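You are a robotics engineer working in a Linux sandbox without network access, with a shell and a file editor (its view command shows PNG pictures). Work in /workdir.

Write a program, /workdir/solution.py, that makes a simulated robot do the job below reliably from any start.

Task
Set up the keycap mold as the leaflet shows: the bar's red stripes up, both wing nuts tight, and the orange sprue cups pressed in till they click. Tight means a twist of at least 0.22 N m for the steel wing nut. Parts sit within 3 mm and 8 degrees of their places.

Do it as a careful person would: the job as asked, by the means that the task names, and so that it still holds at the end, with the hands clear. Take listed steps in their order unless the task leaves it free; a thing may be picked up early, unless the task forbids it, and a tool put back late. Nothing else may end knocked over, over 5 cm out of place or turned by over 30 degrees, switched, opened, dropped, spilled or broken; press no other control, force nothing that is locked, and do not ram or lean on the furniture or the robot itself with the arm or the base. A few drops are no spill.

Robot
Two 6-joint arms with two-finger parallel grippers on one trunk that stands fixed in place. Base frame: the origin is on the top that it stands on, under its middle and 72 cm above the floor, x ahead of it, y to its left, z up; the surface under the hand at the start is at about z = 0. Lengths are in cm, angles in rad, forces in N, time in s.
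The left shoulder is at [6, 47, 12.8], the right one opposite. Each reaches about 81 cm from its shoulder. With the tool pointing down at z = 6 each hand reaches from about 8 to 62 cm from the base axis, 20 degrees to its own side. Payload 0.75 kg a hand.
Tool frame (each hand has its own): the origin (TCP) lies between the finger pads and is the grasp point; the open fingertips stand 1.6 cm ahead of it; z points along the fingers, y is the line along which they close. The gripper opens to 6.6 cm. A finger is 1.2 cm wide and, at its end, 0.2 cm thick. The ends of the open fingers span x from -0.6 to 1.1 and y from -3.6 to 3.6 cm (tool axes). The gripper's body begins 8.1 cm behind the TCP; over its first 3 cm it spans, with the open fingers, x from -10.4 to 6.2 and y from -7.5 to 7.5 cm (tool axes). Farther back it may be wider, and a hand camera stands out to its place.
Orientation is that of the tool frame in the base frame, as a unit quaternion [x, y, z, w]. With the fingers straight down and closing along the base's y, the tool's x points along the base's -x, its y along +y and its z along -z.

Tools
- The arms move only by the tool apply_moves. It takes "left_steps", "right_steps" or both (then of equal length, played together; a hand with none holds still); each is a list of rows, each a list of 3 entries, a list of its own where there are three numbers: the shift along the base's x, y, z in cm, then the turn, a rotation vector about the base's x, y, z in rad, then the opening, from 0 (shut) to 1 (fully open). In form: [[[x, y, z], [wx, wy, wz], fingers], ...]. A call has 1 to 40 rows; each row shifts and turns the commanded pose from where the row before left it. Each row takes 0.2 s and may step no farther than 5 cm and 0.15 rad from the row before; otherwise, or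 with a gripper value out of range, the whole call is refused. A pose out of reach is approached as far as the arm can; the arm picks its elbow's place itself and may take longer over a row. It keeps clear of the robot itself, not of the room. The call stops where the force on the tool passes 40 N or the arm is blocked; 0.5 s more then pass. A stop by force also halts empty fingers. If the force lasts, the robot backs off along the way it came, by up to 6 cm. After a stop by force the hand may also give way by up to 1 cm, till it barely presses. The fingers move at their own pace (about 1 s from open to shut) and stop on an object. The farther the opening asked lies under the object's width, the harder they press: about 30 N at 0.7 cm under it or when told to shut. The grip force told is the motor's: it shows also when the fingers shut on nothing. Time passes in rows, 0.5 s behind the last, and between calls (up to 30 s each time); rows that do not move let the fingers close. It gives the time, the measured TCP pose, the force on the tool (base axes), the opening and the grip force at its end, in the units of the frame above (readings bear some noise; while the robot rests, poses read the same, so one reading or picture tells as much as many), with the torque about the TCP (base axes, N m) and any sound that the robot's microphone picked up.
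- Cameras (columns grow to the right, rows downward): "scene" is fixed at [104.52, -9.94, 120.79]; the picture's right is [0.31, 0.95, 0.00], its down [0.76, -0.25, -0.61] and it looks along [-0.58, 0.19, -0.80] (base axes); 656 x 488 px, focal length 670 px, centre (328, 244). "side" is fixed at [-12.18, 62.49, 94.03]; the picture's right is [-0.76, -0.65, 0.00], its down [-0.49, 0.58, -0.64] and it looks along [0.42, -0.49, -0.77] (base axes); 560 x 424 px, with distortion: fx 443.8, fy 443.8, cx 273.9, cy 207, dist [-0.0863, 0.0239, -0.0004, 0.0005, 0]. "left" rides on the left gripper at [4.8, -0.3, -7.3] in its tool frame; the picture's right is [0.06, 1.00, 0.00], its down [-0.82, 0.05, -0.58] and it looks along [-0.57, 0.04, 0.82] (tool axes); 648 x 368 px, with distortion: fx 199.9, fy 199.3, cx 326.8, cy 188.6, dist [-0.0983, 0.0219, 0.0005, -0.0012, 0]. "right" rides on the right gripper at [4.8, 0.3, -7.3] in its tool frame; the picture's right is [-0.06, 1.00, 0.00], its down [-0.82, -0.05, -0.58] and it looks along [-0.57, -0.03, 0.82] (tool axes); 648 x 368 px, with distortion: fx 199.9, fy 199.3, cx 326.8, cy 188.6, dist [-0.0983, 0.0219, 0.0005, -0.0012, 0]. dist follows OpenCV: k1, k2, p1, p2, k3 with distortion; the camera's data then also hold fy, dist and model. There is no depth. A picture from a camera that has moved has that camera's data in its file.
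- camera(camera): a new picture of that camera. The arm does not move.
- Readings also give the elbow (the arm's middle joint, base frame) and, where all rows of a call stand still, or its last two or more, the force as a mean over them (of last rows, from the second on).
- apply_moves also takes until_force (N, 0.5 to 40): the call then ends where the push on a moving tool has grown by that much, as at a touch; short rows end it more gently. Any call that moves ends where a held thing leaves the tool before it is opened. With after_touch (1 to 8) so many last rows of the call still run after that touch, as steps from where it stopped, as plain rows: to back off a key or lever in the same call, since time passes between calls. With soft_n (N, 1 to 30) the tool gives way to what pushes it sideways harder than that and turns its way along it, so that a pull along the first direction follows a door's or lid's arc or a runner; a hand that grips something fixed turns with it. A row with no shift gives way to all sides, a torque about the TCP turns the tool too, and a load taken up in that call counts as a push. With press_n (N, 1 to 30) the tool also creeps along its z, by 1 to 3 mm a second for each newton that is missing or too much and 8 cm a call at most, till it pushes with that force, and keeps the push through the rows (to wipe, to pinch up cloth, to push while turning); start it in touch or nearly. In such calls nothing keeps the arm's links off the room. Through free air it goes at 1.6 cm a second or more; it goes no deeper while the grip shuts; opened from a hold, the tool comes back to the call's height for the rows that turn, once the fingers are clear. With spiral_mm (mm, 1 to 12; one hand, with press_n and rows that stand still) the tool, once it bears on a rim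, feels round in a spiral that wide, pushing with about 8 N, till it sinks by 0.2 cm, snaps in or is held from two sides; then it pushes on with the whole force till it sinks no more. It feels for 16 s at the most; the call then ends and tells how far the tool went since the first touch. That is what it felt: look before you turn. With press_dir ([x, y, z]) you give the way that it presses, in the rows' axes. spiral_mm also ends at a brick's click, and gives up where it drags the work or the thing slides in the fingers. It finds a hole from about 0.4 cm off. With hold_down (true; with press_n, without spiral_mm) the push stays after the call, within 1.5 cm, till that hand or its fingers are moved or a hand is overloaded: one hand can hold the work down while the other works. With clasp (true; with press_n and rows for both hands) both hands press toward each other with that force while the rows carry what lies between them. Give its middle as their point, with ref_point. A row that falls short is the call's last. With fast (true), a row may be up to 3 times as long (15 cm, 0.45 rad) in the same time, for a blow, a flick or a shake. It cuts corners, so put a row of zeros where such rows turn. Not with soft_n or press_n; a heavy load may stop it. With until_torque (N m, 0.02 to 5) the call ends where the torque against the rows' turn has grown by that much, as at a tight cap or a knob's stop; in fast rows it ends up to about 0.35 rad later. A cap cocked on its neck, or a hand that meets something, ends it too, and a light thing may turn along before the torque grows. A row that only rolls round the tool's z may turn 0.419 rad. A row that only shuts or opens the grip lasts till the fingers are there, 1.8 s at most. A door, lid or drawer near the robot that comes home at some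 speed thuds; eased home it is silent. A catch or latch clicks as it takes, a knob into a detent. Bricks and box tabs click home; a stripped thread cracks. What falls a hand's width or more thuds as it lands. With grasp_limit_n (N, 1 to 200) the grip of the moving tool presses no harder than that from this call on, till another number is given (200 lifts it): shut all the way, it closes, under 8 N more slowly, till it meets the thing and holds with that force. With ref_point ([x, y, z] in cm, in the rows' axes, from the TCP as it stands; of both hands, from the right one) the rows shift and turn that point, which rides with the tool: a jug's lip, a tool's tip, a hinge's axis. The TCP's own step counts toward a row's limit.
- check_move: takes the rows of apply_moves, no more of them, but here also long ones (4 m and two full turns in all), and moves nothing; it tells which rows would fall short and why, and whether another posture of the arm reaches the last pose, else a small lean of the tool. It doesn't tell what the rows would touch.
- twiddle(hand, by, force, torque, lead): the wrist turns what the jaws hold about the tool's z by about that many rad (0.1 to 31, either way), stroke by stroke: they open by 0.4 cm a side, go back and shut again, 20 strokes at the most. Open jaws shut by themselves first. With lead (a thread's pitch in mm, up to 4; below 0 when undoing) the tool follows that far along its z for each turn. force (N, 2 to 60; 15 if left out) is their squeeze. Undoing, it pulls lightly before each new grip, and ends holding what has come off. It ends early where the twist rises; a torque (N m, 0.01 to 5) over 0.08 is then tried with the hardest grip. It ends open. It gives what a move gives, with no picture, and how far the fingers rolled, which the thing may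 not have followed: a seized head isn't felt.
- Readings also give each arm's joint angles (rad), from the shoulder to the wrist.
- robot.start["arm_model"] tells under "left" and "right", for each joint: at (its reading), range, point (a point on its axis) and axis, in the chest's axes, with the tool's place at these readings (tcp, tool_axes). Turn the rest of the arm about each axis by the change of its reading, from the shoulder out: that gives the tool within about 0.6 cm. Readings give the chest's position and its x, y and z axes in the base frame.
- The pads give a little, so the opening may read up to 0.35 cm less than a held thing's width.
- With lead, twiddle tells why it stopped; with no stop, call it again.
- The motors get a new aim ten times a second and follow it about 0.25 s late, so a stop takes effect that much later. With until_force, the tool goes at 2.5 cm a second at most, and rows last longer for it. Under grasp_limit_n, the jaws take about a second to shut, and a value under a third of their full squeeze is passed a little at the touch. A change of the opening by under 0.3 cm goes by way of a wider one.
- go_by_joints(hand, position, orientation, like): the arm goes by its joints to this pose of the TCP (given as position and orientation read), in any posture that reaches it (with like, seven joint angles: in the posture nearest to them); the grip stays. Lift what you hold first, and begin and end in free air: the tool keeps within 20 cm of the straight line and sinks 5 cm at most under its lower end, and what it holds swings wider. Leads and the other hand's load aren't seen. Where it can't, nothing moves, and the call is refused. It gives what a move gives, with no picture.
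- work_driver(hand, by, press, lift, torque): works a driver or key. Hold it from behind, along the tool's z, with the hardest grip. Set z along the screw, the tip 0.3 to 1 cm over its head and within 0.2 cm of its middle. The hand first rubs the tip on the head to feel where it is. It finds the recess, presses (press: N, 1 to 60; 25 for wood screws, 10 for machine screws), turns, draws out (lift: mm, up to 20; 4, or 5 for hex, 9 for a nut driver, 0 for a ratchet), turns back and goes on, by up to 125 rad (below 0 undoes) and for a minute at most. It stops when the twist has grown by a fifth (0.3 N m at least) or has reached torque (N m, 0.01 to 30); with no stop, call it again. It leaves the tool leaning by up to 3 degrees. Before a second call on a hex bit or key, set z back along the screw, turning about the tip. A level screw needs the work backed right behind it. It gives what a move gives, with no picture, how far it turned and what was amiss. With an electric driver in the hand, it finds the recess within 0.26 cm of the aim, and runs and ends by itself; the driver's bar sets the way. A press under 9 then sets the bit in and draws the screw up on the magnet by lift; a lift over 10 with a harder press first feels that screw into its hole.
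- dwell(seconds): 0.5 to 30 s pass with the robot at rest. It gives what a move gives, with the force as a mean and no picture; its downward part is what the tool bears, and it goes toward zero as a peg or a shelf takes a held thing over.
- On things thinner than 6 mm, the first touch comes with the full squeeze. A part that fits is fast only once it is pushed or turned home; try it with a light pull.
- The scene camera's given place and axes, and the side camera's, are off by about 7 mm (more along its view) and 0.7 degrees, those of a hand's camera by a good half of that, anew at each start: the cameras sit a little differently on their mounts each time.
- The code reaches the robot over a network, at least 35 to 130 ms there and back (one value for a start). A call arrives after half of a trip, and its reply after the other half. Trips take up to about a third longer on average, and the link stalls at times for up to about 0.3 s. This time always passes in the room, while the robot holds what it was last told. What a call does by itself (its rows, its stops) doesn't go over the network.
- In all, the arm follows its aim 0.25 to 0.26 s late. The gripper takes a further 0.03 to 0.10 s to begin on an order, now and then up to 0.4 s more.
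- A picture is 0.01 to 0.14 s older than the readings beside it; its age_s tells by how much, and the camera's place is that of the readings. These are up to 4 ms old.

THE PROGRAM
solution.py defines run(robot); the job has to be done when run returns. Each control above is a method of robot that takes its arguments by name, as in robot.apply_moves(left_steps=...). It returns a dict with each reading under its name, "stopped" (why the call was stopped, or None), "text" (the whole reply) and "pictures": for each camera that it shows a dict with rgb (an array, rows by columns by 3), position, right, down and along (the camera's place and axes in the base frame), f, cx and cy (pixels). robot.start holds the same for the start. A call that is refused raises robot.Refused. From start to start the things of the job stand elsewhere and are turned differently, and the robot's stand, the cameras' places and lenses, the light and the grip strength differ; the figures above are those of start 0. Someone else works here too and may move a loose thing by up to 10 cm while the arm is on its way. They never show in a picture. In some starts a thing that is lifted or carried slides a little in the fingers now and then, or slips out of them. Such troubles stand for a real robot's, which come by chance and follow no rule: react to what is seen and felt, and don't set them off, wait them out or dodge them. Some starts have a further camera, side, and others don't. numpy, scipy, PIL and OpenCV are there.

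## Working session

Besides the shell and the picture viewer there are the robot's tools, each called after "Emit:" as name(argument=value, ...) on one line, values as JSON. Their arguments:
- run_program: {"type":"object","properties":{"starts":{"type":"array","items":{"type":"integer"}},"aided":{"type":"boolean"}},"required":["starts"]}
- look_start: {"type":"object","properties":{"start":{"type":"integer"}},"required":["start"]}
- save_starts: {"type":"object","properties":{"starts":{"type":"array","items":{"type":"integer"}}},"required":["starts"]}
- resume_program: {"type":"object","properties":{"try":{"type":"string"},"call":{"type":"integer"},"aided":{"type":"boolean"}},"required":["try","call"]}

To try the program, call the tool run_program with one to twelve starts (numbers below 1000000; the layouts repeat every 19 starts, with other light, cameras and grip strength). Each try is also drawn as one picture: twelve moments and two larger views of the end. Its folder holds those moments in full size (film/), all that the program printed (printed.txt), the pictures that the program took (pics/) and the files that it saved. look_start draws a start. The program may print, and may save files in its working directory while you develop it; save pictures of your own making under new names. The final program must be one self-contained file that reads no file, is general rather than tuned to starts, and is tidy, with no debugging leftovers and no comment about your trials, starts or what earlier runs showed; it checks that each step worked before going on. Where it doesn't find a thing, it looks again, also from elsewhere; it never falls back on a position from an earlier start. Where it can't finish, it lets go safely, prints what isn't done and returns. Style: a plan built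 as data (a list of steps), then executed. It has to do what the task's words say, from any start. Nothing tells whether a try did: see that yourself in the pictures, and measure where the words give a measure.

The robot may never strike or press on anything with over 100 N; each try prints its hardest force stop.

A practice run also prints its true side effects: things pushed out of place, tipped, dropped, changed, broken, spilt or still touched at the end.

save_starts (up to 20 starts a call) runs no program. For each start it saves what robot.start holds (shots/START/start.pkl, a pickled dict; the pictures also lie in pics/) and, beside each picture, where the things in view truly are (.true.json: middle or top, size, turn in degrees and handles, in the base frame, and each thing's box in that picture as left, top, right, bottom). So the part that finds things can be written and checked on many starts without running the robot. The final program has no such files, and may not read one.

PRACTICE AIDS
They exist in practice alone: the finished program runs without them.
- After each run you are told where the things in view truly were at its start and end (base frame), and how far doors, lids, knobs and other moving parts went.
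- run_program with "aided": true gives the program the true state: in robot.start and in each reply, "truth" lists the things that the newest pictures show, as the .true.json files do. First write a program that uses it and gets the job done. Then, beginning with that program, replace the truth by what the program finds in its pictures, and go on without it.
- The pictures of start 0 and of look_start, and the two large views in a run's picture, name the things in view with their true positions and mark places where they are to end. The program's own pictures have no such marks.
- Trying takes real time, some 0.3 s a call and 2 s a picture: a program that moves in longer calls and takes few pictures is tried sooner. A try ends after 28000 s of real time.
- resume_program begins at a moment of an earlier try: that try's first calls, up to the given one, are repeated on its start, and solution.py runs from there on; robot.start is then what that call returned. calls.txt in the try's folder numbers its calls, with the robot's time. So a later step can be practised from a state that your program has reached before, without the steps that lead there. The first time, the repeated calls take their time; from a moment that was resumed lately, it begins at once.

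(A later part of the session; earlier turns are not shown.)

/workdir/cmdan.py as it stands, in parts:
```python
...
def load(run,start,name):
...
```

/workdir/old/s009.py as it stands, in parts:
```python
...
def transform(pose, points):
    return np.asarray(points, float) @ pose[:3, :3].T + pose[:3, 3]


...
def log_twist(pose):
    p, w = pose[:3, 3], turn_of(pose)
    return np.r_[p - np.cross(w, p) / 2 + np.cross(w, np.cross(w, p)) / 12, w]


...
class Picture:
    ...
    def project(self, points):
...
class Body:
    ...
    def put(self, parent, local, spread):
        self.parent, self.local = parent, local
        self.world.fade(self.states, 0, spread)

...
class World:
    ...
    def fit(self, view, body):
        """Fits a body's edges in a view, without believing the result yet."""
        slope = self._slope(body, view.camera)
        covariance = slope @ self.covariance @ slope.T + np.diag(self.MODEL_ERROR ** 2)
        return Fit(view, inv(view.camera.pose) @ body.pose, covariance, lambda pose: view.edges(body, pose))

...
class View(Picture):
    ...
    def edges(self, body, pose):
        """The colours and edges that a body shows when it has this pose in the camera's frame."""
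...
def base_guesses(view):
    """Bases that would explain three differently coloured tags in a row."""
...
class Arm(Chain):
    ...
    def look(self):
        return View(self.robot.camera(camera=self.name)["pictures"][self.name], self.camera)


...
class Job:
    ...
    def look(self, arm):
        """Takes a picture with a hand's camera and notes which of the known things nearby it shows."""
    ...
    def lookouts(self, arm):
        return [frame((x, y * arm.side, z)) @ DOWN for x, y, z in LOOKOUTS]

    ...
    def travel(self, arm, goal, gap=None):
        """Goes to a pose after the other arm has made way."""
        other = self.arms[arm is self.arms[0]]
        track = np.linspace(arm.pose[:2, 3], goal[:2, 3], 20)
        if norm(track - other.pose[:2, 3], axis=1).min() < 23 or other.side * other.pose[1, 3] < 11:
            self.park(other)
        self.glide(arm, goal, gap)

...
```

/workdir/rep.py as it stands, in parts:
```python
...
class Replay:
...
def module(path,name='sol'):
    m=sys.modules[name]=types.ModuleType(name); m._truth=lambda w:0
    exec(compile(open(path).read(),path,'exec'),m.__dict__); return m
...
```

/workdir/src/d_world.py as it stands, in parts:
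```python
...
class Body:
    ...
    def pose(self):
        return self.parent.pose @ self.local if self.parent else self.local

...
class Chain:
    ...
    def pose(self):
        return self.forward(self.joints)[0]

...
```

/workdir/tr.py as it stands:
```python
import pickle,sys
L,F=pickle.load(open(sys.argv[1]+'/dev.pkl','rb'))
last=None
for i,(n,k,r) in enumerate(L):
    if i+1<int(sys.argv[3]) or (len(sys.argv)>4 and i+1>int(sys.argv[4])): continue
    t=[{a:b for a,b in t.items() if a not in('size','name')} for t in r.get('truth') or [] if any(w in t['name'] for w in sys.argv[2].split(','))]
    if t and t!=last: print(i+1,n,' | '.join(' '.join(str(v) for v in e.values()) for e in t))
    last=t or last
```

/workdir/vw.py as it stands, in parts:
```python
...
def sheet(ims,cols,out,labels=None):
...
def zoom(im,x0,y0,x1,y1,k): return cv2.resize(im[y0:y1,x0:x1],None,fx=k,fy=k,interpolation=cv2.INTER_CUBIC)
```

Emit:
run_program(starts=[1,3,5,6,7,8,9,10], aided=true)

```text
start 1: the program ran to its end; ended at 468 s after 380 calls; force stops 0; side effects: none; picture: runs/009_start1/film.png
truly, at the start (base frame, cm): pink mold block middle [22.2, 20.5, 2.0], turned -86.0 degrees; small mold core middle [29.7, -25.5, 1.7], turned -93.0 degrees; teal mold block middle [26.2, 29.0, 2.0], turned -89.0 degrees; large mold core middle [21.7, -18.5, 1.7], turned -89.0 degrees; yellow mold block middle [30.2, 22.5, 2.0], turned -87.0 degrees; medium mold core middle [29.2, -17.5, 1.7], turned -91.0 degrees; mold clamp bar middle [18.7, 1.5, 2.3], turned -90.0 degrees; steel wing nut middle [38.2, 24.5, 1.9], turned -90.0 degrees; steel wing nut middle [38.2, 31.5, 1.9], turned -90.0 degrees; sprue cup middle [38.2, -22.5, 2.0], turned -90.0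 degrees; sprue cup middle [38.2, -27.8, 2.0], turned -90.0 degrees; sprue cup middle [38.2, -33.1, 2.0], turned -90.0 degrees; mold clamp base middle [27.2, 1.5, 4.3], turned -90.0 degrees; keycap mold board middle [30.7, 1.5, 1.0], turned -90.0 degrees; yellow tray middle [27.2, -50.5, 1.5], turned -90.0 degrees
truly, at the end (base frame, cm): pink mold block middle [27.0, 7.5, 3.2], turned -91.0 degrees; small mold core middle [27.0, 7.5, 4.5], turned -91.0 degrees; teal mold block middle [27.0, 1.5, 3.2], turned -91.0 degrees; large mold core middle [26.9, 1.5, 4.5], turned -91.0 degrees; yellow mold block middle [26.9, -4.5, 3.2], turned -91.0 degrees; medium mold core middle [26.8, -4.5, 4.5], turned -91.0 degrees; mold clamp bar middle [27.0, 1.4, 5.7], turned -91.0 degrees; steel wing nut middle [26.7, -9.7, 7.0], turned 178.0 degrees; steel wing nut middle [27.1, 12.7, 7.1], turned -126.0 degrees; sprue cup middle [38.2, -22.5, 2.0], turned -90.0 degrees; sprue cup middle [38.2, -27.8, 2.0], turned -90.0 degrees; sprue cup middle [38.2, -33.1, 2.0], turned -90.0 degrees; mold clamp base middle [26.9, 1.5, 4.3], turned -91.0 degrees; keycap mold board middle [30.7, 1.5, 1.0], turned -90.0 degrees; yellow tray middle [27.2, -50.5, 1.5], turned -90.0 degrees; orange sock middle [47.6, -62.6, 0.4], its own corners (two of the hem, then the upper outer ends) [[40.8, -75.5, 0.5], [53.8, -64.8, 0.5], [50.3, -47.6, 0.6], [44.8, -49.1, 0.7]], the middle of its top edge [46.5, -65.2, 0.1], 100% lying open
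                                                                                                                                                                                                                                                                                                                                                                                                                                                                                                                                                                                                                                                                                                                                                                                                                                                                                                                                                                                                                                                                                                                                                                                                                                                                                                                                                                                                                                                                                                                                                                                                                                                                                                                                                                                                                                                                                                                                                                                                                                                                                                                                                                                                                                                                                                                                                                                                                                                                                                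                                                                                          real 1358

start 3: the program ran to its end; ended at 623 s after 501 calls; force stops 0; side effects: none; picture: runs/009_start3/film.png
truly, at the start (base frame, cm): pink mold block middle [22.2, 20.5, 2.0], turned -86.0 degrees; small mold core middle [29.7, -25.5, 1.7], turned -93.0 degrees; teal mold block middle [26.2, 29.0, 2.0], turned -89.0 degrees; large mold core middle [21.7, -18.5, 1.7], turned -89.0 degrees; yellow mold block middle [30.2, 22.5, 2.0], turned -87.0 degrees; medium mold core middle [29.2, -17.5, 1.7], turned -91.0 degrees; mold clamp bar middle [18.7, 1.5, 2.3], turned -90.0 degrees; steel wing nut middle [38.2, 24.5, 1.9], turned -90.0 degrees; steel wing nut middle [38.2, 31.5, 1.9], turned -90.0 degrees; sprue cup middle [38.2, -22.5, 2.0], turned -90.0 degrees; sprue cup middle [38.2, -27.8, 2.0], turned -90.0 degrees; sprue cup middle [38.2, -33.1, 2.0], turned -90.0 degrees; mold clamp base middle [27.2, 1.5, 4.3], turned -90.0 degrees; keycap mold board middle [30.7, 1.5, 1.0], turned -90.0 degrees; yellow tray middle [27.2, -50.5, 1.5], turned -90.0 degrees; keycap mold leaflet middle [58.8, 43.5, 13.3], turned -90.0 degrees
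truly, at the end (base frame, cm): pink mold block middle [27.1, 7.5, 3.2], turned -90.0 degrees; small mold core middle [27.1, 7.4, 4.5], turned -90.0 degrees; teal mold block middle [27.1, 1.5, 3.2], turned -90.0 degrees; large mold core middle [27.1, 1.5, 4.5], turned -90.0 degrees; yellow mold block middle [27.0, -4.4, 3.2], turned -91.0 degrees; medium mold core middle [27.1, -4.5, 4.5], turned -91.0 degrees; mold clamp bar middle [27.1, 1.5, 5.7], turned -91.0 degrees; steel wing nut middle [26.9, -9.7, 7.0], turned -179.0 degrees; steel wing nut middle [27.2, 12.7, 7.1], turned -132.0 degrees; sprue cup middle [27.2, 7.5, 6.5], turned -74.0 degrees; sprue cup middle [27.1, 1.5, 6.5], turned -106.0 degrees; sprue cup middle [27.0, -4.5, 6.5], turned -96.0 degrees; yellow tray middle [27.2, -50.5, 1.5], turned -90.0 degrees; keycap mold leaflet middle [58.8, 43.5, 13.3], turned -90.0 degrees; mold clamp base middle [27.1, 1.5, 4.3], turned -91.0 degrees; keycap mold board middle [30.7, 1.5, 1.0], turned -90.0 degrees
                                                                                                                                                                                                                                                                                                                                                                                                                                                                                                                                                                                                                                                                                                                                                                                                                                                                                                                                                                                                                                                                                                                                                                                                                                                                                                                                                                                                                 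                                                                                                                                                                                                                                                                                                                                                                                                                                                                                                                                                                                                                                                                                                                                                                                                                                                                                                                                                                                                                                                                                                                                                                         real 1585

start 5: the program ran to its end; ended at 525 s after 449 calls; force stops 0; side effects: none; picture: runs/009_start5/film.png
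truly, at the start (base frame, cm): pink mold block middle [22.2, 20.5, 2.0], turned -86.0 degrees; small mold core middle [29.7, -25.5, 1.7], turned -93.0 degrees; teal mold block middle [26.2, 29.0, 2.0], turned -89.0 degrees; large mold core middle [21.7, -18.5, 1.7], turned -89.0 degrees; yellow mold block middle [30.2, 22.5, 2.0], turned -87.0 degrees; medium mold core middle [29.2, -17.5, 1.7], turned -91.0 degrees; mold clamp bar middle [18.7, 1.5, 2.3], turned -90.0 degrees; steel wing nut middle [38.2, 24.5, 1.9], turned -90.0 degrees; steel wing nut middle [38.2, 31.5, 1.9], turned -90.0 degrees; sprue cup middle [38.2, -22.5, 2.0], turned -90.0 degrees; sprue cup middle [38.2, -27.8, 2.0], turned -90.0 degrees; sprue cup middle [38.2, -33.1, 2.0], turned -90.0 degrees; mold clamp base middle [27.2, 1.5, 4.3], turned -90.0 degrees; keycap mold board middle [30.7, 1.5, 1.0], turned -90.0 degrees; yellow tray middle [27.2, -50.5, 1.5], turned -90.0 degrees; keycap mold leaflet middle [58.4, 43.6, 13.3], turned -89.0 degrees
truly, at the end (base frame, cm): pink mold block middle [27.1, 7.4, 3.2], turned -91.0 degrees; small mold core middle [27.0, 7.4, 4.5], turned -90.0 degrees; teal mold block middle [27.0, 1.4, 3.2], turned -91.0 degrees; large mold core middle [26.9, 1.4, 4.5], turned -91.0 degrees; yellow mold block middle [26.8, -4.5, 3.2], turned -91.0 degrees; medium mold core middle [26.8, -4.6, 4.5], turned -91.0 degrees; mold clamp bar middle [27.0, 1.4, 5.7], turned -91.0 degrees; steel wing nut middle [26.7, -9.7, 7.0], turned 180.0 degrees; steel wing nut middle [27.2, 12.7, 7.1], turned -133.0 degrees; sprue cup middle [38.2, -22.5, 2.0], turned -90.0 degrees; sprue cup middle [38.2, -27.8, 2.0], turned -90.0 degrees; sprue cup middle [38.2, -33.1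, 2.0], turned -90.0 degrees; mold clamp base middle [26.9, 1.5, 4.3], turned -91.0 degrees; keycap mold board middle [30.7, 1.5, 1.0], turned -90.0 degrees; yellow tray middle [27.2, -50.5, 1.5], turned -90.0 degrees; orange sock middle [47.6, -62.6, 0.4], its own corners (two of the hem, then the upper outer ends) [[40.8, -75.5, 0.5], [53.8, -64.8, 0.5], [50.3, -47.6, 0.6], [44.8, -49.1, 0.7]], the middle of its top edge [46.5, -65.2, 0.1], 100% lying open
                                                                                                                                                                                                                                                                                                                                                                                                                                                                                                                                                                                                                                                                                                                                                                                                                                                                                                                                                                                                                                                                                                                                                                                                                                                                                                                                                                                                                                                                                                                                                                                                                                                                                                                                                                                                                                                                                                                                                                                                                 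                                                                                                                                                                                                                                                                                                                                                                                                                                                                                                                                                                         real 1469

start 6: the program ran to its end; ended at 635 s after 501 calls; force stops 0; side effects: none; picture: runs/009_start6/film.png
truly, at the start (base frame, cm): pink mold block middle [22.2, 20.5, 2.0], turned -86.0 degrees; small mold core middle [29.7, -25.5, 1.7], turned -93.0 degrees; teal mold block middle [26.2, 29.0, 2.0], turned -89.0 degrees; large mold core middle [21.7, -18.5, 1.7], turned -89.0 degrees; yellow mold block middle [30.2, 22.5, 2.0], turned -87.0 degrees; medium mold core middle [29.2, -17.5, 1.7], turned -91.0 degrees; mold clamp bar middle [18.7, 1.5, 2.3], turned -90.0 degrees; steel wing nut middle [38.2, 24.5, 1.9], turned -90.0 degrees; steel wing nut middle [38.2, 31.5, 1.9], turned -90.0 degrees; sprue cup middle [38.2, -22.5, 2.0], turned -90.0 degrees; sprue cup middle [38.2, -27.8, 2.0], turned -90.0 degrees; sprue cup middle [38.2, -33.1, 2.0], turned -90.0 degrees; mold clamp base middle [27.2, 1.5, 4.3], turned -90.0 degrees; keycap mold board middle [30.7, 1.5, 1.0], turned -90.0 degrees; yellow tray middle [27.2, -50.5, 1.5], turned -90.0 degrees; keycap mold leaflet middle [58.1, 40.0, 13.3], turned -90.0 degrees
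truly, at the end (base frame, cm): pink mold block middle [27.3, 7.5, 3.2], turned -90.0 degrees; small mold core middle [27.3, 7.4, 4.5], turned -90.0 degrees; teal mold block middle [27.2, 1.5, 3.2], turned -90.0 degrees; large mold core middle [27.3, 1.5, 4.5], turned -90.0 degrees; yellow mold block middle [27.2, -4.5, 3.2], turned -90.0 degrees; medium mold core middle [27.3, -4.4, 4.5], turned -90.0 degrees; mold clamp bar middle [27.3, 1.4, 5.7], turned -90.0 degrees; steel wing nut middle [27.3, 12.7, 7.1], turned -127.0 degrees; steel wing nut middle [27.2, -9.7, 7.0], turned 176.0 degrees; sprue cup middle [27.3, 7.4, 6.5], turned -14.0 degrees; sprue cup middle [27.3, 1.4, 6.5], turned -117.0 degrees; sprue cup middle [27.3, -4.6, 6.5], turned -99.0 degrees; yellow tray middle [27.2, -50.5, 1.5], turned -90.0 degrees; keycap mold leaflet middle [58.1, 40.0, 13.3], turned -90.0 degrees; mold clamp base middle [27.2, 1.5, 4.3], turned -90.0 degrees; keycap mold board middle [30.7, 1.5, 1.0], turned -90.0 degrees
                                                                                                                                                                                                                                                                                                                                                                                                                                                                                                                                                                                                                                                                                                                                                                                                                                                                                                                                                                                                                                                                                                                                                                                                                                                                                                                                                                                                                  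                                                                                                                                                                                                                                                                                                                                                                                                                                                                                                                                                                                                                                                                                                                                                                                                                                                                                                                                                                                                                                                                                                                                                                        real 1843

start 7: the program ran to its end; ended at 604 s after 493 calls; force stops 0; side effects: none; picture: runs/009_start7/film.png
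truly, at the start (base frame, cm): pink mold block middle [22.2, 20.5, 2.0], turned -86.0 degrees; small mold core middle [29.7, -25.5, 1.7], turned -93.0 degrees; teal mold block middle [26.2, 29.0, 2.0], turned -89.0 degrees; large mold core middle [21.7, -18.5, 1.7], turned -89.0 degrees; yellow mold block middle [30.2, 22.5, 2.0], turned -87.0 degrees; medium mold core middle [29.2, -17.5, 1.7], turned -91.0 degrees; mold clamp bar middle [18.7, 1.5, 2.3], turned -90.0 degrees; steel wing nut middle [38.2, 24.5, 1.9], turned -90.0 degrees; steel wing nut middle [38.2, 31.5, 1.9], turned -90.0 degrees; sprue cup middle [38.2, -22.5, 2.0], turned -90.0 degrees; sprue cup middle [38.2, -27.8, 2.0], turned -90.0 degrees; sprue cup middle [38.2, -33.1, 2.0], turned -90.0 degrees; mold clamp base middle [27.2, 1.5, 4.3], turned -90.0 degrees; keycap mold board middle [30.7, 1.5, 1.0], turned -90.0 degrees; yellow tray middle [27.2, -50.5, 1.5], turned -90.0 degrees
truly, at the end (base frame, cm): pink mold block middle [27.3, 7.5, 3.2], turned -90.0 degrees; small mold core middle [27.3, 7.5, 4.5], turned -90.0 degrees; teal mold block middle [27.2, 1.6, 3.2], turned -91.0 degrees; large mold core middle [27.2, 1.5, 4.5], turned -91.0 degrees; yellow mold block middle [27.1, -4.5, 3.2], turned -90.0 degrees; medium mold core middle [27.2, -4.5, 4.5], turned -91.0 degrees; mold clamp bar middle [27.2, 1.4, 5.7], turned -91.0 degrees; steel wing nut middle [27.0, -9.7, 7.0], turned 178.0 degrees; steel wing nut middle [27.3, 12.7, 7.1], turned -135.0 degrees; sprue cup middle [27.3, 7.4, 6.5], turned -16.0 degrees; sprue cup middle [27.2, 1.4, 6.5], turned -75.0 degrees; sprue cup middle [27.2, -4.6, 6.5], turned -92.0 degrees; yellow tray middle [27.2, -50.5, 1.5], turned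 -90.0 degrees; mold clamp base middle [27.2, 1.5, 4.3], turned -91.0 degrees; keycap mold leaflet middle [58.8, 45.6, 13.3], turned -90.0 degrees; keycap mold board middle [30.7, 1.5, 1.0], turned -90.0 degrees
                                                                                                                                                                                                                                                                                                                                                                                                                                                                                                                                                                                                                                                                                                                                                                                                                                                                                                                                                                                                                                                                                                                                                                                                                                                                                                                                                                                                                                                                                                                                                                                                                                                                                                                                                                                                                                                                                                                                                                                                                                                                                                                                                                                                                                                                            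                                                                                                                                                                                                                                                                                                              real 1549

start 8: the program ran to its end; ended at 18 s after 14 calls; force stops 0; side effects: none; picture: runs/009_start8/film.png
truly, at the start (base frame, cm): pink mold block middle [22.2, 20.5, 2.0], turned -86.0 degrees; small mold core middle [29.7, -25.5, 1.7], turned -93.0 degrees; teal mold block middle [26.2, 29.0, 2.0], turned -89.0 degrees; large mold core middle [21.7, -18.5, 1.7], turned -89.0 degrees; yellow mold block middle [30.2, 22.5, 2.0], turned -87.0 degrees; medium mold core middle [29.2, -17.5, 1.7], turned -91.0 degrees; mold clamp bar middle [18.7, 1.5, 2.3], turned -90.0 degrees; steel wing nut middle [38.2, 24.5, 1.9], turned -90.0 degrees; steel wing nut middle [38.2, 31.5, 1.9], turned -90.0 degrees; sprue cup middle [38.2, -22.5, 2.0], turned -90.0 degrees; sprue cup middle [38.2, -27.8, 2.0], turned -90.0 degrees; sprue cup middle [38.2, -33.1, 2.0], turned -90.0 degrees; mold clamp base middle [27.2, 1.5, 4.3], turned -90.0 degrees; keycap mold board middle [30.7, 1.5, 1.0], turned -90.0 degrees; yellow tray middle [27.2, -50.5, 1.5], turned -90.0 degrees
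truly, at the end (base frame, cm): pink mold block middle [22.2, 20.5, 2.0], turned -86.0 degrees; small mold core middle [29.7, -25.5, 1.7], turned -93.0 degrees; teal mold block middle [26.2, 29.0, 2.0], turned -89.0 degrees; large mold core middle [21.7, -18.5, 1.7], turned -89.0 degrees; yellow mold block middle [30.2, 22.5, 2.0], turned -87.0 degrees; medium mold core middle [29.2, -17.5, 1.7], turned -91.0 degrees; mold clamp bar middle [18.7, 1.5, 2.3], turned -90.0 degrees; steel wing nut middle [38.2, 24.5, 1.9], turned -90.0 degrees; steel wing nut middle [38.2, 31.5, 1.9], turned -90.0 degrees; sprue cup middle [38.2, -22.5, 2.0], turned -90.0 degrees; sprue cup middle [38.2, -27.8, 2.0], turned -90.0 degrees; sprue cup middle [38.2, -33.1, 2.0], turned -90.0 degrees; mold clamp base middle [27.2, 1.5, 4.3], turned -90.0 degrees; keycap mold board middle [30.7, 1.5, 1.0], turned -90.0 degrees; keycap mold leaflet middle [58.6, 45.9, 13.3], turned -89.0 degrees; purple t-shirt middle [33.1, 70.1, 2.4], its own corners (two of the hem, then the upper outer ends) [[26.3, 69.1, 0.1], [28.8, 69.3, 0.2], [36.4, 65.6, 0.1], [25.6, 81.0, 0.1]], the middle of its top edge [37.7, 75.1, 0.2], 20% lying open
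                                                                                                                                                                                                                                                                                                                                                                                                                                                                                                                                                                                                                                                                                                                                                                                                                                                                                                                                                                                                                                                                                                                                                                                                                                                                                                                                                                                                                                                                                                                                                                                                                                                                                                                                                                                                                                                                                                                                                                                                                                                                                                                                                                                                                                                                                                                                                                                                                                                                                                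                                                                                            real 41

start 9: the program ran to its end; ended at 17 s after 14 calls; force stops 0; side effects: none; picture: runs/009_start9/film.png
truly, at the start (base frame, cm): pink mold block middle [22.2, 20.5, 2.0], turned -86.0 degrees; small mold core middle [29.7, -25.5, 1.7], turned -93.0 degrees; teal mold block middle [26.2, 29.0, 2.0], turned -89.0 degrees; large mold core middle [21.7, -18.5, 1.7], turned -89.0 degrees; yellow mold block middle [30.2, 22.5, 2.0], turned -87.0 degrees; medium mold core middle [29.2, -17.5, 1.7], turned -91.0 degrees; mold clamp bar middle [18.7, 1.5, 2.3], turned -90.0 degrees; steel wing nut middle [38.2, 24.5, 1.9], turned -90.0 degrees; steel wing nut middle [38.2, 31.5, 1.9], turned -90.0 degrees; sprue cup middle [38.2, -22.5, 2.0], turned -90.0 degrees; sprue cup middle [38.2, -27.8, 2.0], turned -90.0 degrees; sprue cup middle [38.2, -33.1, 2.0], turned -90.0 degrees; mold clamp base middle [27.2, 1.5, 4.3], turned -90.0 degrees; keycap mold board middle [30.7, 1.5, 1.0], turned -90.0 degrees; yellow tray middle [27.2, -50.5, 1.5], turned -90.0 degrees; keycap mold leaflet middle [58.2, 43.5, 13.3], turned -90.0 degrees
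truly, at the end (base frame, cm): pink mold block middle [22.2, 20.5, 2.0], turned -86.0 degrees; small mold core middle [29.7, -25.5, 1.7], turned -93.0 degrees; teal mold block middle [26.2, 29.0, 2.0], turned -89.0 degrees; large mold core middle [21.7, -18.5, 1.7], turned -89.0 degrees; yellow mold block middle [30.2, 22.5, 2.0], turned -87.0 degrees; medium mold core middle [29.2, -17.5, 1.7], turned -91.0 degrees; mold clamp bar middle [18.7, 1.5, 2.3], turned -90.0 degrees; steel wing nut middle [38.2, 24.5, 1.9], turned -90.0 degrees; steel wing nut middle [38.2, 31.5, 1.9], turned -90.0 degrees; sprue cup middle [38.2, -22.5, 2.0], turned -90.0 degrees; sprue cup middle [38.2, -27.8, 2.0], turned -90.0 degrees; sprue cup middle [38.2, -33.1, 2.0], turned -90.0 degrees; keycap mold leaflet middle [58.2, 43.5, 13.3], turned -90.0 degrees; purple t-shirt middle [33.1, 70.1, 2.4], its own corners (two of the hem, then the upper outer ends) [[26.3, 69.1, 0.1], [28.8, 69.3, 0.2], [36.4, 65.6, 0.1], [25.6, 81.0, 0.1]], the middle of its top edge [37.7, 75.1, 0.2], 20% lying open; mold clamp base middle [27.2, 1.5, 4.3], turned -90.0 degrees; yellow tray middle [27.2, -50.5, 1.5], turned -90.0 degrees
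                                                                                                                                                                                                                                                                                                                                                                                                                                                                                                                                                                                                                                                                                                                                                                                                                                                                                                                                                                                                                                                                                                                                                                                                                                                                                                                                                                                                                                                                                                                                                                                                                                                                                                                                                                                                                                                                                                                                                                                                                                                                                                                                                                                                                                                                                                                                                                                                                                                                                                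                                                                                            real 56

start 10: the program ran to its end; ended at 524 s after 399 calls; force stops 0; side effects: none; picture: runs/009_start10/film.png
truly, at the start (base frame, cm): pink mold block middle [22.2, 20.5, 2.0], turned -86.0 degrees; small mold core middle [29.7, -25.5, 1.7], turned -93.0 degrees; teal mold block middle [26.2, 29.0, 2.0], turned -89.0 degrees; large mold core middle [21.7, -18.5, 1.7], turned -89.0 degrees; yellow mold block middle [30.2, 22.5, 2.0], turned -87.0 degrees; medium mold core middle [29.2, -17.5, 1.7], turned -91.0 degrees; mold clamp bar middle [18.7, 1.5, 2.3], turned -90.0 degrees; steel wing nut middle [38.2, 24.5, 1.9], turned -90.0 degrees; steel wing nut middle [38.2, 31.5, 1.9], turned -90.0 degrees; sprue cup middle [38.2, -22.5, 2.0], turned -90.0 degrees; sprue cup middle [38.2, -27.8, 2.0], turned -90.0 degrees; sprue cup middle [38.2, -33.1, 2.0], turned -90.0 degrees; mold clamp base middle [27.2, 1.5, 4.3], turned -90.0 degrees; keycap mold board middle [30.7, 1.5, 1.0], turned -90.0 degrees; yellow tray middle [27.2, -50.5, 1.5], turned -90.0 degrees
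truly, at the end (base frame, cm): pink mold block middle [27.1, 7.5, 3.2], turned -90.0 degrees; small mold core middle [27.1, 7.5, 4.5], turned -90.0 degrees; teal mold block middle [27.2, 1.6, 3.2], turned -90.0 degrees; large mold core middle [27.2, 1.5, 4.5], turned -90.0 degrees; yellow mold block middle [27.1, -4.4, 3.2], turned -90.0 degrees; medium mold core middle [27.2, -4.4, 4.5], turned -90.0 degrees; mold clamp bar middle [27.2, 1.5, 5.7], turned -90.0 degrees; steel wing nut middle [27.1, -9.6, 7.0], turned 178.0 degrees; steel wing nut middle [27.2, 12.8, 7.1], turned -134.0 degrees; sprue cup middle [38.2, -22.5, 2.0], turned -90.0 degrees; sprue cup middle [38.2, -27.8, 2.0], turned -90.0 degrees; sprue cup middle [38.2, -33.1, 2.0], turned -90.0 degrees; mold clamp base middle [27.1, 1.6, 4.3], turned -90.0 degrees; keycap mold board middle [30.7, 1.5, 1.0], turned -90.0 degrees; yellow tray middle [27.2, -50.5, 1.5], turned -90.0 degrees; orange sock middle [47.6, -62.6, 0.4], its own corners (two of the hem, then the upper outer ends) [[40.8, -75.5, 0.5], [53.8, -64.8, 0.5], [50.3, -47.6, 0.6], [44.9, -49.1, 0.7]], the middle of its top edge [46.5, -65.2, 0.1], 100% lying open
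                                                                                                                                                                                                                                                                                                                                                                                                                                                                                                                                                                                                                                                                                                                                                                                                                                                                                                                                                                                                                                                                                                                                                                                                                                                                                                                                                                                                                                                                                                                                                                                                                                                                                                                                                                                                                                                                                                                                                                                                                                                                                                                                                                                                                                                                                                                                                                                                                                                                                                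                                                                                          real 1350
```

```bash
cd /workdir; cat > tro.sh <<'E'
for d in runs/$1_start*; do echo "## $d: $(grep -h 'TROUBLE\|LOST\|heard\|Error\|Trouble:' $d/printed.txt | sed 's/; the commanded pose.*//; s/TROUBLE //; s/   >> //; s/ apply_moves {.heard.://; s/<run_path>.//' | cut -c1-170 | uniq -c | sed 's/^ *1 //; s/^ *//' | tr '\n' '|')"; done
E
sh tro.sh 009; for s in 3 6; do awk '/STEP run down/{p=1} /STEP seat the sprue/{p=0} p' runs/009_start$s/printed.txt | grep -v 'look\|miss' | sed 's/\[(\[27.., 1.*//; s/{.stopped.: .//' | cut -c1-120 | awk '/stroke 3/{n++; l=l" "$3; next} {if(n)print "  strokes",n,l; n=0; l=""; print}'; done
```

```text
## runs/009_start1: stopped in row 1 (left hand): the held thing left the tool|3 the wing nut 2 is not where it was|Trouble: gave up|
## runs/009_start10: 4 the wing nut 2 is not where it was|Trouble: gave up|
## runs/009_start3: the wing nut 2 is not where it was|447 'snap'}|478 'snap'}|496 'snap'}|
## runs/009_start5: the yellow block is not where it was|stopped in row 1 (left hand): the held thing left the tool|3 the wing nut 2 is not where it was|Trouble: gave up|
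## runs/009_start6: 456 'snap'}|476 'snap'}|495 'snap'}|
## runs/009_start7: 435 'snap'}|461 'snap'}|488 'snap'}|
## runs/009_start8: Trouble: the left hand's camera does not find the clamp base|
## runs/009_start9: Trouble: the left hand's camera does not find the clamp base|
== STEP run down call 200
   stroke 2.28 0.07 3.5 5.74 [([27.2, -9.7, 7.6], 50.0, 0), ([27.2, 12.7, 7.6], -135.0, 0)]
  strokes 11  0.07 0.06 0.05 0.07 0.1 0.05 0.08 0.05 0.06 0.09 0.09
   stroke 0.83 0.09 3.5 5.08 [([26.9, -9.7, 7.0], -179.0, 0), ([27.2, 12.7, 7.6], -136.0, 0)]
== STEP run down call 301
   stroke 2.04 0.08 3.5 5.73 [([26.9, -9.7, 7.0], -179.0, 0), ([27.2, 12.7, 7.6], 108.0, 0)]
  strokes 10  0.05 0.09 0.07 0.07 0.04 0.06 0.06 0.08 0.13 0.19
   >> 373 apply_moves stopped in row 8 (left hand): the torque grew by the amount asked; the commanded pose is now the m
   stroke 2.99 -0.25 3.5 5.16 [([26.9, -9.7, 7.0], -179.0, 0), ([27.2, 12.7, 7.1], -61.0, 0)]
== STEP tighten call 375
   turn 0.19 0.3 3.5 -0.013 [([26.9, -9.7, 7.0], -179.0, 0), ([27.2, 12.7, 7.1], -71.0, 0)] 
   turn 0.27 0.28 3.5 -0.015 [([26.9, -9.7, 7.0], -179.0, 0), ([27.2, 12.7, 7.1], -76.0, 0)] 
   turn 0.34 0.26 3.5 -0.021 [([26.9, -9.7, 7.0], -179.0, 0), ([27.2, 12.7, 7.1], -80.0, 0)] 
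   turn 0.42 0.27 3.5 -0.022 [([26.9, -9.7, 7.0], -179.0, 0), ([27.2, 12.7, 7.1], -84.0, 0)] 
   turn 0.51 0.27 3.5 -0.017 [([26.9, -9.7, 7.0], -179.0, 0), ([27.2, 12.7, 7.1], -89.0, 0)] 
   turn 0.58 0.28 3.5 -0.021 [([26.9, -9.7, 7.0], -179.0, 0), ([27.2, 12.7, 7.1], -93.0, 0)] 
   turn 0.67 0.29 3.5 -0.015 [([26.9, -9.7, 7.0], -179.0, 0), ([27.2, 12.7, 7.1], -97.0, 0)] 
   turn 0.74 0.31 3.5 -0.021 [([26.9, -9.7, 7.0], -179.0, 0), ([27.2, 12.7, 7.1], -102.0, 0)] 
   turn 0.83 0.29 3.5 -0.019 [([26.9, -9.7, 7.0], -179.0, 0), ([27.2, 12.7, 7.1], -106.0, 0)] 
   turn 0.91 0.28 3.5 -0.018 [([26.9, -9.7, 7.0], -179.0, 0), ([27.2, 12.7, 7.1], -110.0, 0)] 
   turn 0.99 0.28 3.5 -0.017 [([26.9, -9.7, 7.0], -179.0, 0), ([27.2, 12.7, 7.1], -115.0, 0)] 
   turn 1.07 0.35 3.5 -0.019 [([26.9, -9.7, 7.0], -179.0, 0), ([27.2, 12.7, 7.1], -119.0, 0)] 
   turn 1.14 0.31 3.5 -0.019 [([26.9, -9.7, 7.0], -179.0, 0), ([27.2, 12.7, 7.1], -123.0, 0)] 
   turn 1.22 0.29 3.5 -0.023 [([26.9, -9.7, 7.0], -179.0, 0), ([27.2, 12.7, 7.1], -127.0, 0)] 
   turn 1.30 0.36 3.5 -0.020 [([26.9, -9.7, 7.0], -179.0, 0), ([27.2, 12.7, 7.1], -131.0, 0)] 
   turn 1.38 0.29 3.5 -0.025 [([26.9, -9.7, 7.0], -179.0, 0), ([27.2, 12.7, 7.1], -135.0, 0)] 
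   turn 1.47 0.27 3.47 -0.019 [([26.9, -9.7, 7.0], -179.0, 0), ([27.2, 12.7, 7.1], -136.0, 0)] 
   turn 1.55 0.17 3.45 -0.017 [([26.9, -9.7, 7.0], -179.0, 0), ([27.2, 12.7, 7.1], -136.0, 0)] 
   turn 1.63 0.08 3.38 -0.011 [([26.9, -9.7, 7.0], -179.0, 0), ([27.2, 12.7, 7.1], -135.0, 0)] 
   turn 1.84 -0.07 2.65 -0.005 [([26.9, -9.7, 7.0], -179.0, 0), ([27.2, 12.7, 7.1], -132.0, 0)] 
== STEP tighten call 402
   turn 0.19 0.23 3.47 0.017 [([26.9, -9.7, 7.0], -179.0, 0), ([27.2, 12.7, 7.1], -132.0, 0)] 
   turn 0.27 0.2 3.43 0.017 [([26.9, -9.7, 7.0], -179.0, 0), ([27.2, 12.7, 7.1], -132.0, 0)] 
   turn 0.35 0.13 3.4 0.016 [([26.9, -9.7, 7.0], -179.0, 0), ([27.2, 12.7, 7.1], -132.0, 0)] 
   turn 0.56 -0.17 2.83 0.006 [([26.9, -9.7, 7.0], -179.0, 0), ([27.2, 12.7, 7.1], -132.0, 0)] 
== STEP tighten call 414
TROUBLE the wing nut 2 is not where it was
   turn 0.19 0.26 3.47 -0.016 [([26.9, -9.7, 7.0], -179.0, 0), ([27.2, 12.7, 7.1], -136.0, 0)] 
   turn 0.27 0.19 3.47 -0.013 [([26.9, -9.7, 7.0], -179.0, 0), ([27.2, 12.7, 7.1], -136.0, 0)] 
   turn 0.36 0.13 3.43 -0.006 [([26.9, -9.7, 7.0], -179.0, 0), ([27.2, 12.7, 7.1], -136.0, 0)] 
   turn 0.56 -0.09 2.71 -0.001 [([26.9, -9.7, 7.0], -179.0, 0), ([27.2, 12.7, 7.1], -132.0, 0)] 
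== STEP run down call 198
   stroke 2.28 0.06 3.47 5.74 
  strokes 11  0.05 0.05 0.1 0.06 0.09 0.06 0.02 0.04 0.05 0.06 0.06
   stroke 0.9 0.09 3.47 5.1 
== STEP run down call 281
   stroke 1.98 0.05 3.47 5.72 
  strokes 10  0.06 0.09 0.07 0.03 0.06 0.05 0.06 0.08 0.15 0.22
   >> 355 apply_moves stopped in row 8 (left hand): the torque grew by the amount asked; the commanded pose is now the m
   stroke 2.73 -0.21 3.47 5.16 
== STEP tighten call 357
   turn 0.17 0.26 3.47 -0.030 
   turn 0.26 0.3 3.47 -0.026 
   turn 0.33 0.29 3.47 -0.034 
   turn 0.41 0.31 3.47 -0.033 
   turn 0.49 0.29 3.47 -0.030 
   turn 0.57 0.34 3.47 -0.032 
   turn 0.65 0.29 3.47 -0.027 
   turn 0.73 0.33 3.47 -0.034 
   turn 0.81 0.33 3.47 -0.029 
   turn 0.89 0.31 3.47 -0.033 
   turn 0.97 0.34 3.47 -0.035 
   turn 1.05 0.35 3.47 -0.032 
   turn 1.13 0.37 3.47 -0.036 
== STEP tighten call 377
   turn 0.18 0.35 3.47 0.023 
   turn 0.26 0.31 3.39 0.025 
   turn 0.34 0.24 3.31 0.019 
   turn 0.43 0.13 3.24 0.014 
   turn 0.64 -0.13 2.57 0.001 
== STEP tighten call 392
   turn 0.17 0.33 3.47 -0.026 
   turn 0.25 0.36 3.47 -0.024 
   turn 0.33 0.39 3.47 -0.024 
```

```bash
cd /workdir && cat > tq.py <<'E'
import pickle,sys,numpy as np,re
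for run in sys.argv[1:]:
    L=pickle.load(open('runs/'+run+'/dev.pkl','rb'))[0]; out=[]; last=None
    for i,(n,k,r) in enumerate(L):
        for h,sg in(('left',1),('right',-1)):
            rows=k.get(h+'_steps')
            if not rows or r[h+'_grip_force']<5 and not r.get('stopped'): continue
            if any(np.any(x[0]) for x in rows) or not abs(rows[0][1][2])>.01: continue
            t=[t for t in r.get('truth',[]) if 'nut' in t['name'] and sg*(t['centre'][1]-1.5)>0]
            if t and t[0]['centre'][2]>7.15: continue
            if h!=last: out.append('\n  '+h[0].upper()+'(%d N)'%r[h+'_grip_force']); last=h
            out.append('%s:%d%s%s'%(int(t[0]['yaw']) if t else '?',100*r[h+'_moment'][2],'' if r[h+'_grip_width']>3.45 else '/%.2f'%r[h+'_grip_width'],'!' if r.get('stopped') else ''))
    print(run,' '.join(out))
E
python3 tq.py 009_start1 009_start5 009_start6 009_start7 009_start10; python3 - <<'E'
import pickle
L=pickle.load(open('/workdir/runs/009_start7/dev.pkl','rb'))[0]
print([t for t in L[400][2]['truth'] if 'nut' in t['name']][0])
E
for s in 1 5 6 7 10; do python3 tr.py runs/009_start$s nut 150 230 | grep -o '\[27.., -\?[0-9.]*, 7.6\] -\?[0-9.]*' | awk '{k=($2+0>0)} !(k in s){s[k]=1; printf "%s ", $0}'; echo; done
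```

```text
009_start1 
  R(33 N) -131:5 49:7 -131:8 178:9 
  L(33 N) 108:11 -72:17 -136:4! -136:34 -136:28/3.43 -136:15/3.35 -136:7/3.28 -126:-3/2.18!
009_start5 
  R(33 N) -133:7 47:6 -135:6 -180:6 
  L(33 N) 104:20 -73:-24! -83:17 -87:30 -92:28 -96:30 -100:30 -105:30 -109:27 -114:26 -118:31 -123:30 -127:31 -131:34 -136:30 -137:47 
  R(32 N) -180:28 -180:13/3.40 180:22/3.17 
  L(32 N) -137:34 -137:27/3.43 -137:-1/3.37
009_start6 
  R(32 N) -132:5 48:6 -132:6 176:9 
  L(33 N) 112:22 -44:-21! -54:26 -58:30 -63:28 -67:31 -72:28 -76:34 -81:28 -85:33 -90:33 -94:31 -99:34 -103:35 -108:37 
  R(32 N) 176:35 176:31/3.39 176:24/3.31 176:13/3.24 176:-13/2.57 
  L(32 N) -118:33 -122:36 -127:39
009_start7 
  R(30 N) -132:4 48:6 -132:5 179:7 
  L(31 N) 109:19 -70:28 -79:-27! -89:28 -94:24 -98:33 -102:33 -107:35 -111:28 -116:35 -121:27 -125:31 -130:37 
  R(31 N) 178:35 178:22/3.39 178:22/3.33 178:14/3.26 178:-52/3.04 
  L(31 N) -135:50
009_start10 
  R(32 N) -135:6 45:0 -135:6 178:8 
  L(33 N) 106:17 -60:-25! -70:30 -75:24 -79:26 -84:24 -88:31 -92:28 -97:32 -102:31 -106:28 -110:36 -115:33 -120:28 -124:35 -129:32 -133:27 -137:33 -137:36 -137:36/3.44 -137:15/3.42 -136:9/3.32 
  R(33 N) 178:37
{'name': 'steel wing nut', 'centre': [27.2, -9.7, 7.0], 'size': [3.6, 1.6, 1.9], 'yaw': 178.0, 'tilt': 0, 'foot_top_z': [6.1, 8.0]}
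[27.2, -9.7, 7.6] 180.0 [27.2, 12.7, 7.6] -135.0 
[27.2, -9.7, 7.6] 179.0 [27.2, 12.7, 7.6] -136.0 
[27.2, -9.7, 7.6] 179.0 [27.2, 12.7, 7.6] -135.0 
[27.2, -9.7, 7.6] 180.0 [27.2, 12.7, 7.6] -135.0 
[27.2, -9.7, 7.6] -180.0 [27.2, 12.7, 7.6] -136.0 
```

```bash
cd /workdir && for s in 5 7 10; do grep 'STEP run\|STEP tight' runs/009_start$s/printed.txt | tr '\n' ' '; echo; python3 tr.py runs/009_start$s bar 170 460 | awk '{k=$5 $7 $8 $9} k!=p{print; p=k}'; done; python3 - <<'E'
from rep import *
import glob
m=module('old/s009.py'); from sol import *
np.set_printoptions(precision=3,suppress=True,linewidth=200)
for s in (5,6,7,10):
    o=[]
    for f in sorted(glob.glob(f'runs/009_start{s}/job_*.pkl'))[6:13]:
        u=pickle.Unpickler(open(f,'rb')); u.persistent_load=lambda k:None; j=u.load()
        e=transform(j.bar.pose,[(-11.2,0,0),(11.2,0,0)]); e=e[np.argsort(e[:,1])]
        o.append(f[-7:-4]+str(transform(inv(j.base.pose),e)[:,2]-4.4))
    print(s,*o)
E
```

```text
== STEP run down call 221 == STEP run down call 316 == STEP tighten call 392 == STEP tighten call 417 == STEP tighten call 428 
170 apply_moves [27.2, 1.5, 5.7] -90.0 0 [5.3, 6.1]
307 apply_moves [27.0, 1.4, 5.8] -91.0 1 [5.3, 6.3]
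308 apply_moves [27.0, 1.4, 5.8] -91.0 0 [5.3, 6.3]
313 apply_moves [27.0, 1.4, 5.8] -91.0 0 [5.3, 6.2]
314 apply_moves [27.0, 1.4, 5.8] -91.0 1 [5.2, 6.4]
362 apply_moves [27.0, 1.4, 5.8] -91.0 1 [5.2, 6.3]
376 apply_moves [27.0, 1.4, 5.7] -91.0 0 [5.3, 6.2]
390 apply_moves [27.0, 1.4, 5.7] -91.0 0 [5.3, 6.1]
== STEP run down call 200 == STEP run down call 291 == STEP tighten call 372 == STEP tighten call 391 == STEP tighten call 406 
170 camera [27.2, 1.4, 5.7] -90.0 0 [5.3, 6.1]
280 apply_moves [27.2, 1.4, 5.7] -90.0 0 [5.3, 6.2]
281 apply_moves [27.2, 1.4, 5.8] -90.0 0 [5.3, 6.2]
289 apply_moves [27.2, 1.4, 5.7] -90.0 0 [5.2, 6.2]
290 apply_moves [27.2, 1.4, 5.8] -90.0 1 [5.2, 6.4]
341 apply_moves [27.3, 1.4, 5.8] -90.0 1 [5.2, 6.3]
351 apply_moves [27.3, 1.4, 5.7] -90.0 0 [5.3, 6.2]
363 apply_moves [27.3, 1.4, 5.7] -90.0 0 [5.3, 6.1]
== STEP run down call 194 == STEP run down call 277 == STEP tighten call 351 == STEP tighten call 381 == STEP tighten call 390 
170 camera [27.2, 1.4, 5.7] -90.0 0 [5.3, 6.1]
270 apply_moves [27.1, 1.4, 5.7] -90.0 0 [5.3, 6.2]
271 apply_moves [27.1, 1.4, 5.8] -90.0 0 [5.3, 6.3]
275 apply_moves [27.1, 1.4, 5.7] -90.0 0 [5.2, 6.2]
276 apply_moves [27.1, 1.4, 5.8] -90.0 1 [5.2, 6.4]
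325 apply_moves [27.2, 1.4, 5.8] -90.0 1 [5.2, 6.3]
335 apply_moves [27.2, 1.4, 5.7] -90.0 0 [5.3, 6.2]
349 apply_moves [27.2, 1.4, 5.7] -90.0 0 [5.3, 6.1]
5 156[-0.032  0.019] 196[-0.036 -0.078] 221[-0.034 -0.064] 316[-0.    -0.057] 392[ 0.018 -0.003] 417[ 0.015 -0.007] 428[ 0.015 -0.008]
6 149[-0.053 -0.04 ] 179[-0.042 -0.049] 198[-0.041 -0.041] 281[-0.011 -0.035] 357[-0.014  0.039] 377[-0.015  0.038] 392[-0.012  0.033]
7 143[-0.038 -0.001] 179[-0.045 -0.039] 200[-0.044 -0.036] 291[-0.019 -0.029] 372[-0.035  0.031] 391[-0.037  0.027] 406[-0.033  0.02 ]
10 139[-0.016 -0.033] 173[-0.015 -0.05 ] 194[-0.015 -0.044] 277[ 0.009 -0.041] 351[-0.001  0.011] 381[-0.003  0.007] 390[-0.001  0.005]
```

```bash
cd /workdir && cat > tb.py <<'E'
import pickle,sys,numpy as np
for run,sg in (('008_start0',1),('008_start4',1),('009_start10',-1),('009_start7',-1)):
    L=pickle.load(open('runs/'+run+'/dev.pkl','rb'))[0]; ang=0; last=None; out=[]; p=None
    for i,(n,k,r) in enumerate(L):
        t=[t for t in r.get('truth',[]) if 'nut' in t['name'] and sg*(t['centre'][1]-1.5)>9 and 6<t['centre'][2]<7.7]
        b=[t for t in r.get('truth',[]) if 'bar' in t['name']]
        if not t or not b: continue
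        y=t[0]['yaw']
        if last is not None: ang+=(last-y+60)%360-60
        last=y; key=(t[0]['foot_top_z'],b[0]['foot_top_z'],t[0]['centre'][2])
        if key!=p and 4.7<ang/360<7: out.append('%d %.2f n%s/%s b%s'%(i+1,ang/360,key[0],key[2],key[1]))
        p=key
    print(run,*out,sep='\n  ')
E
python3 tb.py
```

```text
008_start0
  285 4.98 n[6.2, 8.1]/7.2 b[5.3, 6.1]
  292 5.00 n[6.2, 8.1]/7.1 b[5.3, 6.1]
  321 5.51 n[6.1, 8.0]/7.1 b[5.3, 6.1]
  343 6.01 n[6.1, 8.0]/7.0 b[5.3, 6.1]
  348 6.17 n[6.1, 8.0]/7.0 b[5.3, 6.2]
  354 6.36 n[6.1, 8.0]/7.0 b[5.2, 6.3]
  365 6.52 n[6.0, 7.9]/7.0 b[5.2, 6.4]
  368 6.62 n[6.0, 7.9]/7.0 b[5.2, 6.3]
  371 6.71 n[6.0, 7.9]/7.0 b[5.2, 6.5]
  374 6.81 n[6.0, 7.9]/7.0 b[5.2, 6.6]
  427 6.96 n[6.0, 7.9]/7.0 b[5.1, 6.7]
008_start4
  269 4.99 n[6.2, 8.1]/7.2 b[5.3, 6.1]
  276 5.48 n[6.2, 8.1]/7.1 b[5.3, 6.1]
  281 5.98 n[6.1, 8.0]/7.1 b[5.3, 6.1]
  286 6.00 n[6.1, 8.0]/7.0 b[5.3, 6.1]
  301 6.19 n[6.1, 8.0]/7.0 b[5.3, 6.2]
  306 6.35 n[6.1, 8.0]/7.0 b[5.2, 6.3]
  316 6.48 n[6.1, 8.0]/7.0 b[5.2, 6.4]
  317 6.51 n[6.0, 7.9]/7.0 b[5.2, 6.2]
  318 6.54 n[6.0, 7.9]/7.0 b[5.2, 6.3]
  322 6.67 n[6.0, 7.9]/7.0 b[5.2, 6.5]
  325 6.77 n[6.0, 7.9]/7.0 b[5.2, 6.6]
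  329 6.89 n[6.0, 7.9]/7.0 b[5.2, 6.7]
  330 6.89 n[6.0, 7.9]/7.0 b[5.2, 6.6]
  335 6.89 n[6.0, 7.9]/7.0 b[5.2, 6.7]
  336 6.92 n[6.0, 7.9]/7.0 b[5.1, 6.7]
009_start10
  258 4.88 n[6.2, 8.1]/7.1 b[5.3, 6.1]
  263 5.38 n[6.1, 8.0]/7.1 b[5.3, 6.1]
  270 5.88 n[6.1, 8.0]/7.0 b[5.3, 6.2]
  271 5.88 n[6.1, 8.0]/7.0 b[5.3, 6.3]
  275 6.01 n[6.1, 8.0]/7.0 b[5.2, 6.2]
  276 6.01 n[6.1, 8.0]/7.0 b[5.2, 6.4]
  325 6.01 n[6.1, 8.0]/7.0 b[5.2, 6.3]
  335 6.01 n[6.1, 8.0]/7.0 b[5.3, 6.2]
  349 6.01 n[6.1, 8.0]/7.0 b[5.3, 6.1]
009_start7
  268 4.87 n[6.2, 8.1]/7.1 b[5.3, 6.1]
  275 5.37 n[6.1, 8.0]/7.1 b[5.3, 6.1]
  280 5.87 n[6.1, 8.0]/7.0 b[5.3, 6.2]
  289 6.00 n[6.1, 8.0]/7.0 b[5.2, 6.2]
  290 6.01 n[6.1, 8.0]/7.0 b[5.2, 6.4]
  341 6.01 n[6.1, 8.0]/7.0 b[5.2, 6.3]
  351 6.01 n[6.1, 8.0]/7.0 b[5.3, 6.2]
  363 6.01 n[6.1, 8.0]/7.0 b[5.3, 6.1]
```

```bash
cd /workdir && cat > n5.py <<'E'
from rep import *; from vw import *
m=module('old/s009.py'); from sol import *
np.set_printoptions(precision=3,suppress=True,linewidth=200)
ims=[]
for s in (8,9,7):
    r=Replay(f'runs/009_start{s}'); j=Job(r); arm=j.arms[0]
    for i,l in enumerate(j.lookouts(arm)[:4 if s!=7 else 1]):
        j.travel(arm,l,6.6); v=arm.look(); f=j.world.fit(v,arm)
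        bs=[]
        for sh,p in base_guesses(v):
            j.base.shape=sh; j.base.put(None,p,(1.5,1.5,.01,.001,.001,.08)); g=j.world.fit(v,j.base); bs.append((round(g.support,2),g.count,round(g.surprise,1))); j.base.local=None
        print(s,i,'fingers %.2f %.1f'%(f.support,f.surprise),log_twist(inv(f.guess)@f.pose),arm.shape.gap,np.array(bs))
        if i==0:
            im=zoom(np.clip(255*(v.rgb/255)**.6,0,255).astype('uint8'),130,110,530,300,3).copy()
            for P,c in((f.guess,(255,0,0)),(f.pose,(0,255,0))):
                for p in v.project(transform(P,v.edges(arm,P)[1][:,:3])): cv2.circle(im,tuple((((p-(130,110)+.5)*3-.5)*16).round().astype(int)),24,c,-1,cv2.LINE_AA,4)
            ims.append(im)
sheet(ims[:2],1,'v/a.png')
E
python3 n5.py
```

```text
8 0 fingers 1.00 1.5 [ 0.199 -0.333  0.143  0.     0.     0.003] 6.59 []
8 1 fingers 1.00 1.5 [ 0.198 -0.334  0.154  0.001  0.002  0.004] 6.59 []
8 2 fingers 0.97 1.5 [ 0.198 -0.337  0.163  0.001  0.002  0.003] 6.59 []
8 3 fingers 1.00 1.5 [ 0.197 -0.336  0.163  0.001  0.001  0.003] 6.59 []
9 0 fingers 1.00 1.3 [ 0.276 -0.     0.075  0.001  0.005 -0.   ] 6.6 []
9 1 fingers 1.00 1.2 [0.275 0.    0.073 0.001 0.005 0.   ] 6.6 []
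9 2 fingers 0.96 1.1 [0.275 0.    0.08  0.001 0.004 0.001] 6.6 []
9 3 fingers 1.00 1.2 [ 0.275 -0.001  0.069  0.001  0.005 -0.   ] 6.6 []
7 0 fingers 0.99 1.7 [-0.273 -0.026 -0.423 -0.001 -0.003  0.003] 6.59 [[  0.75 288.     4.  ]
 [  1.   288.     1.9 ]]
```

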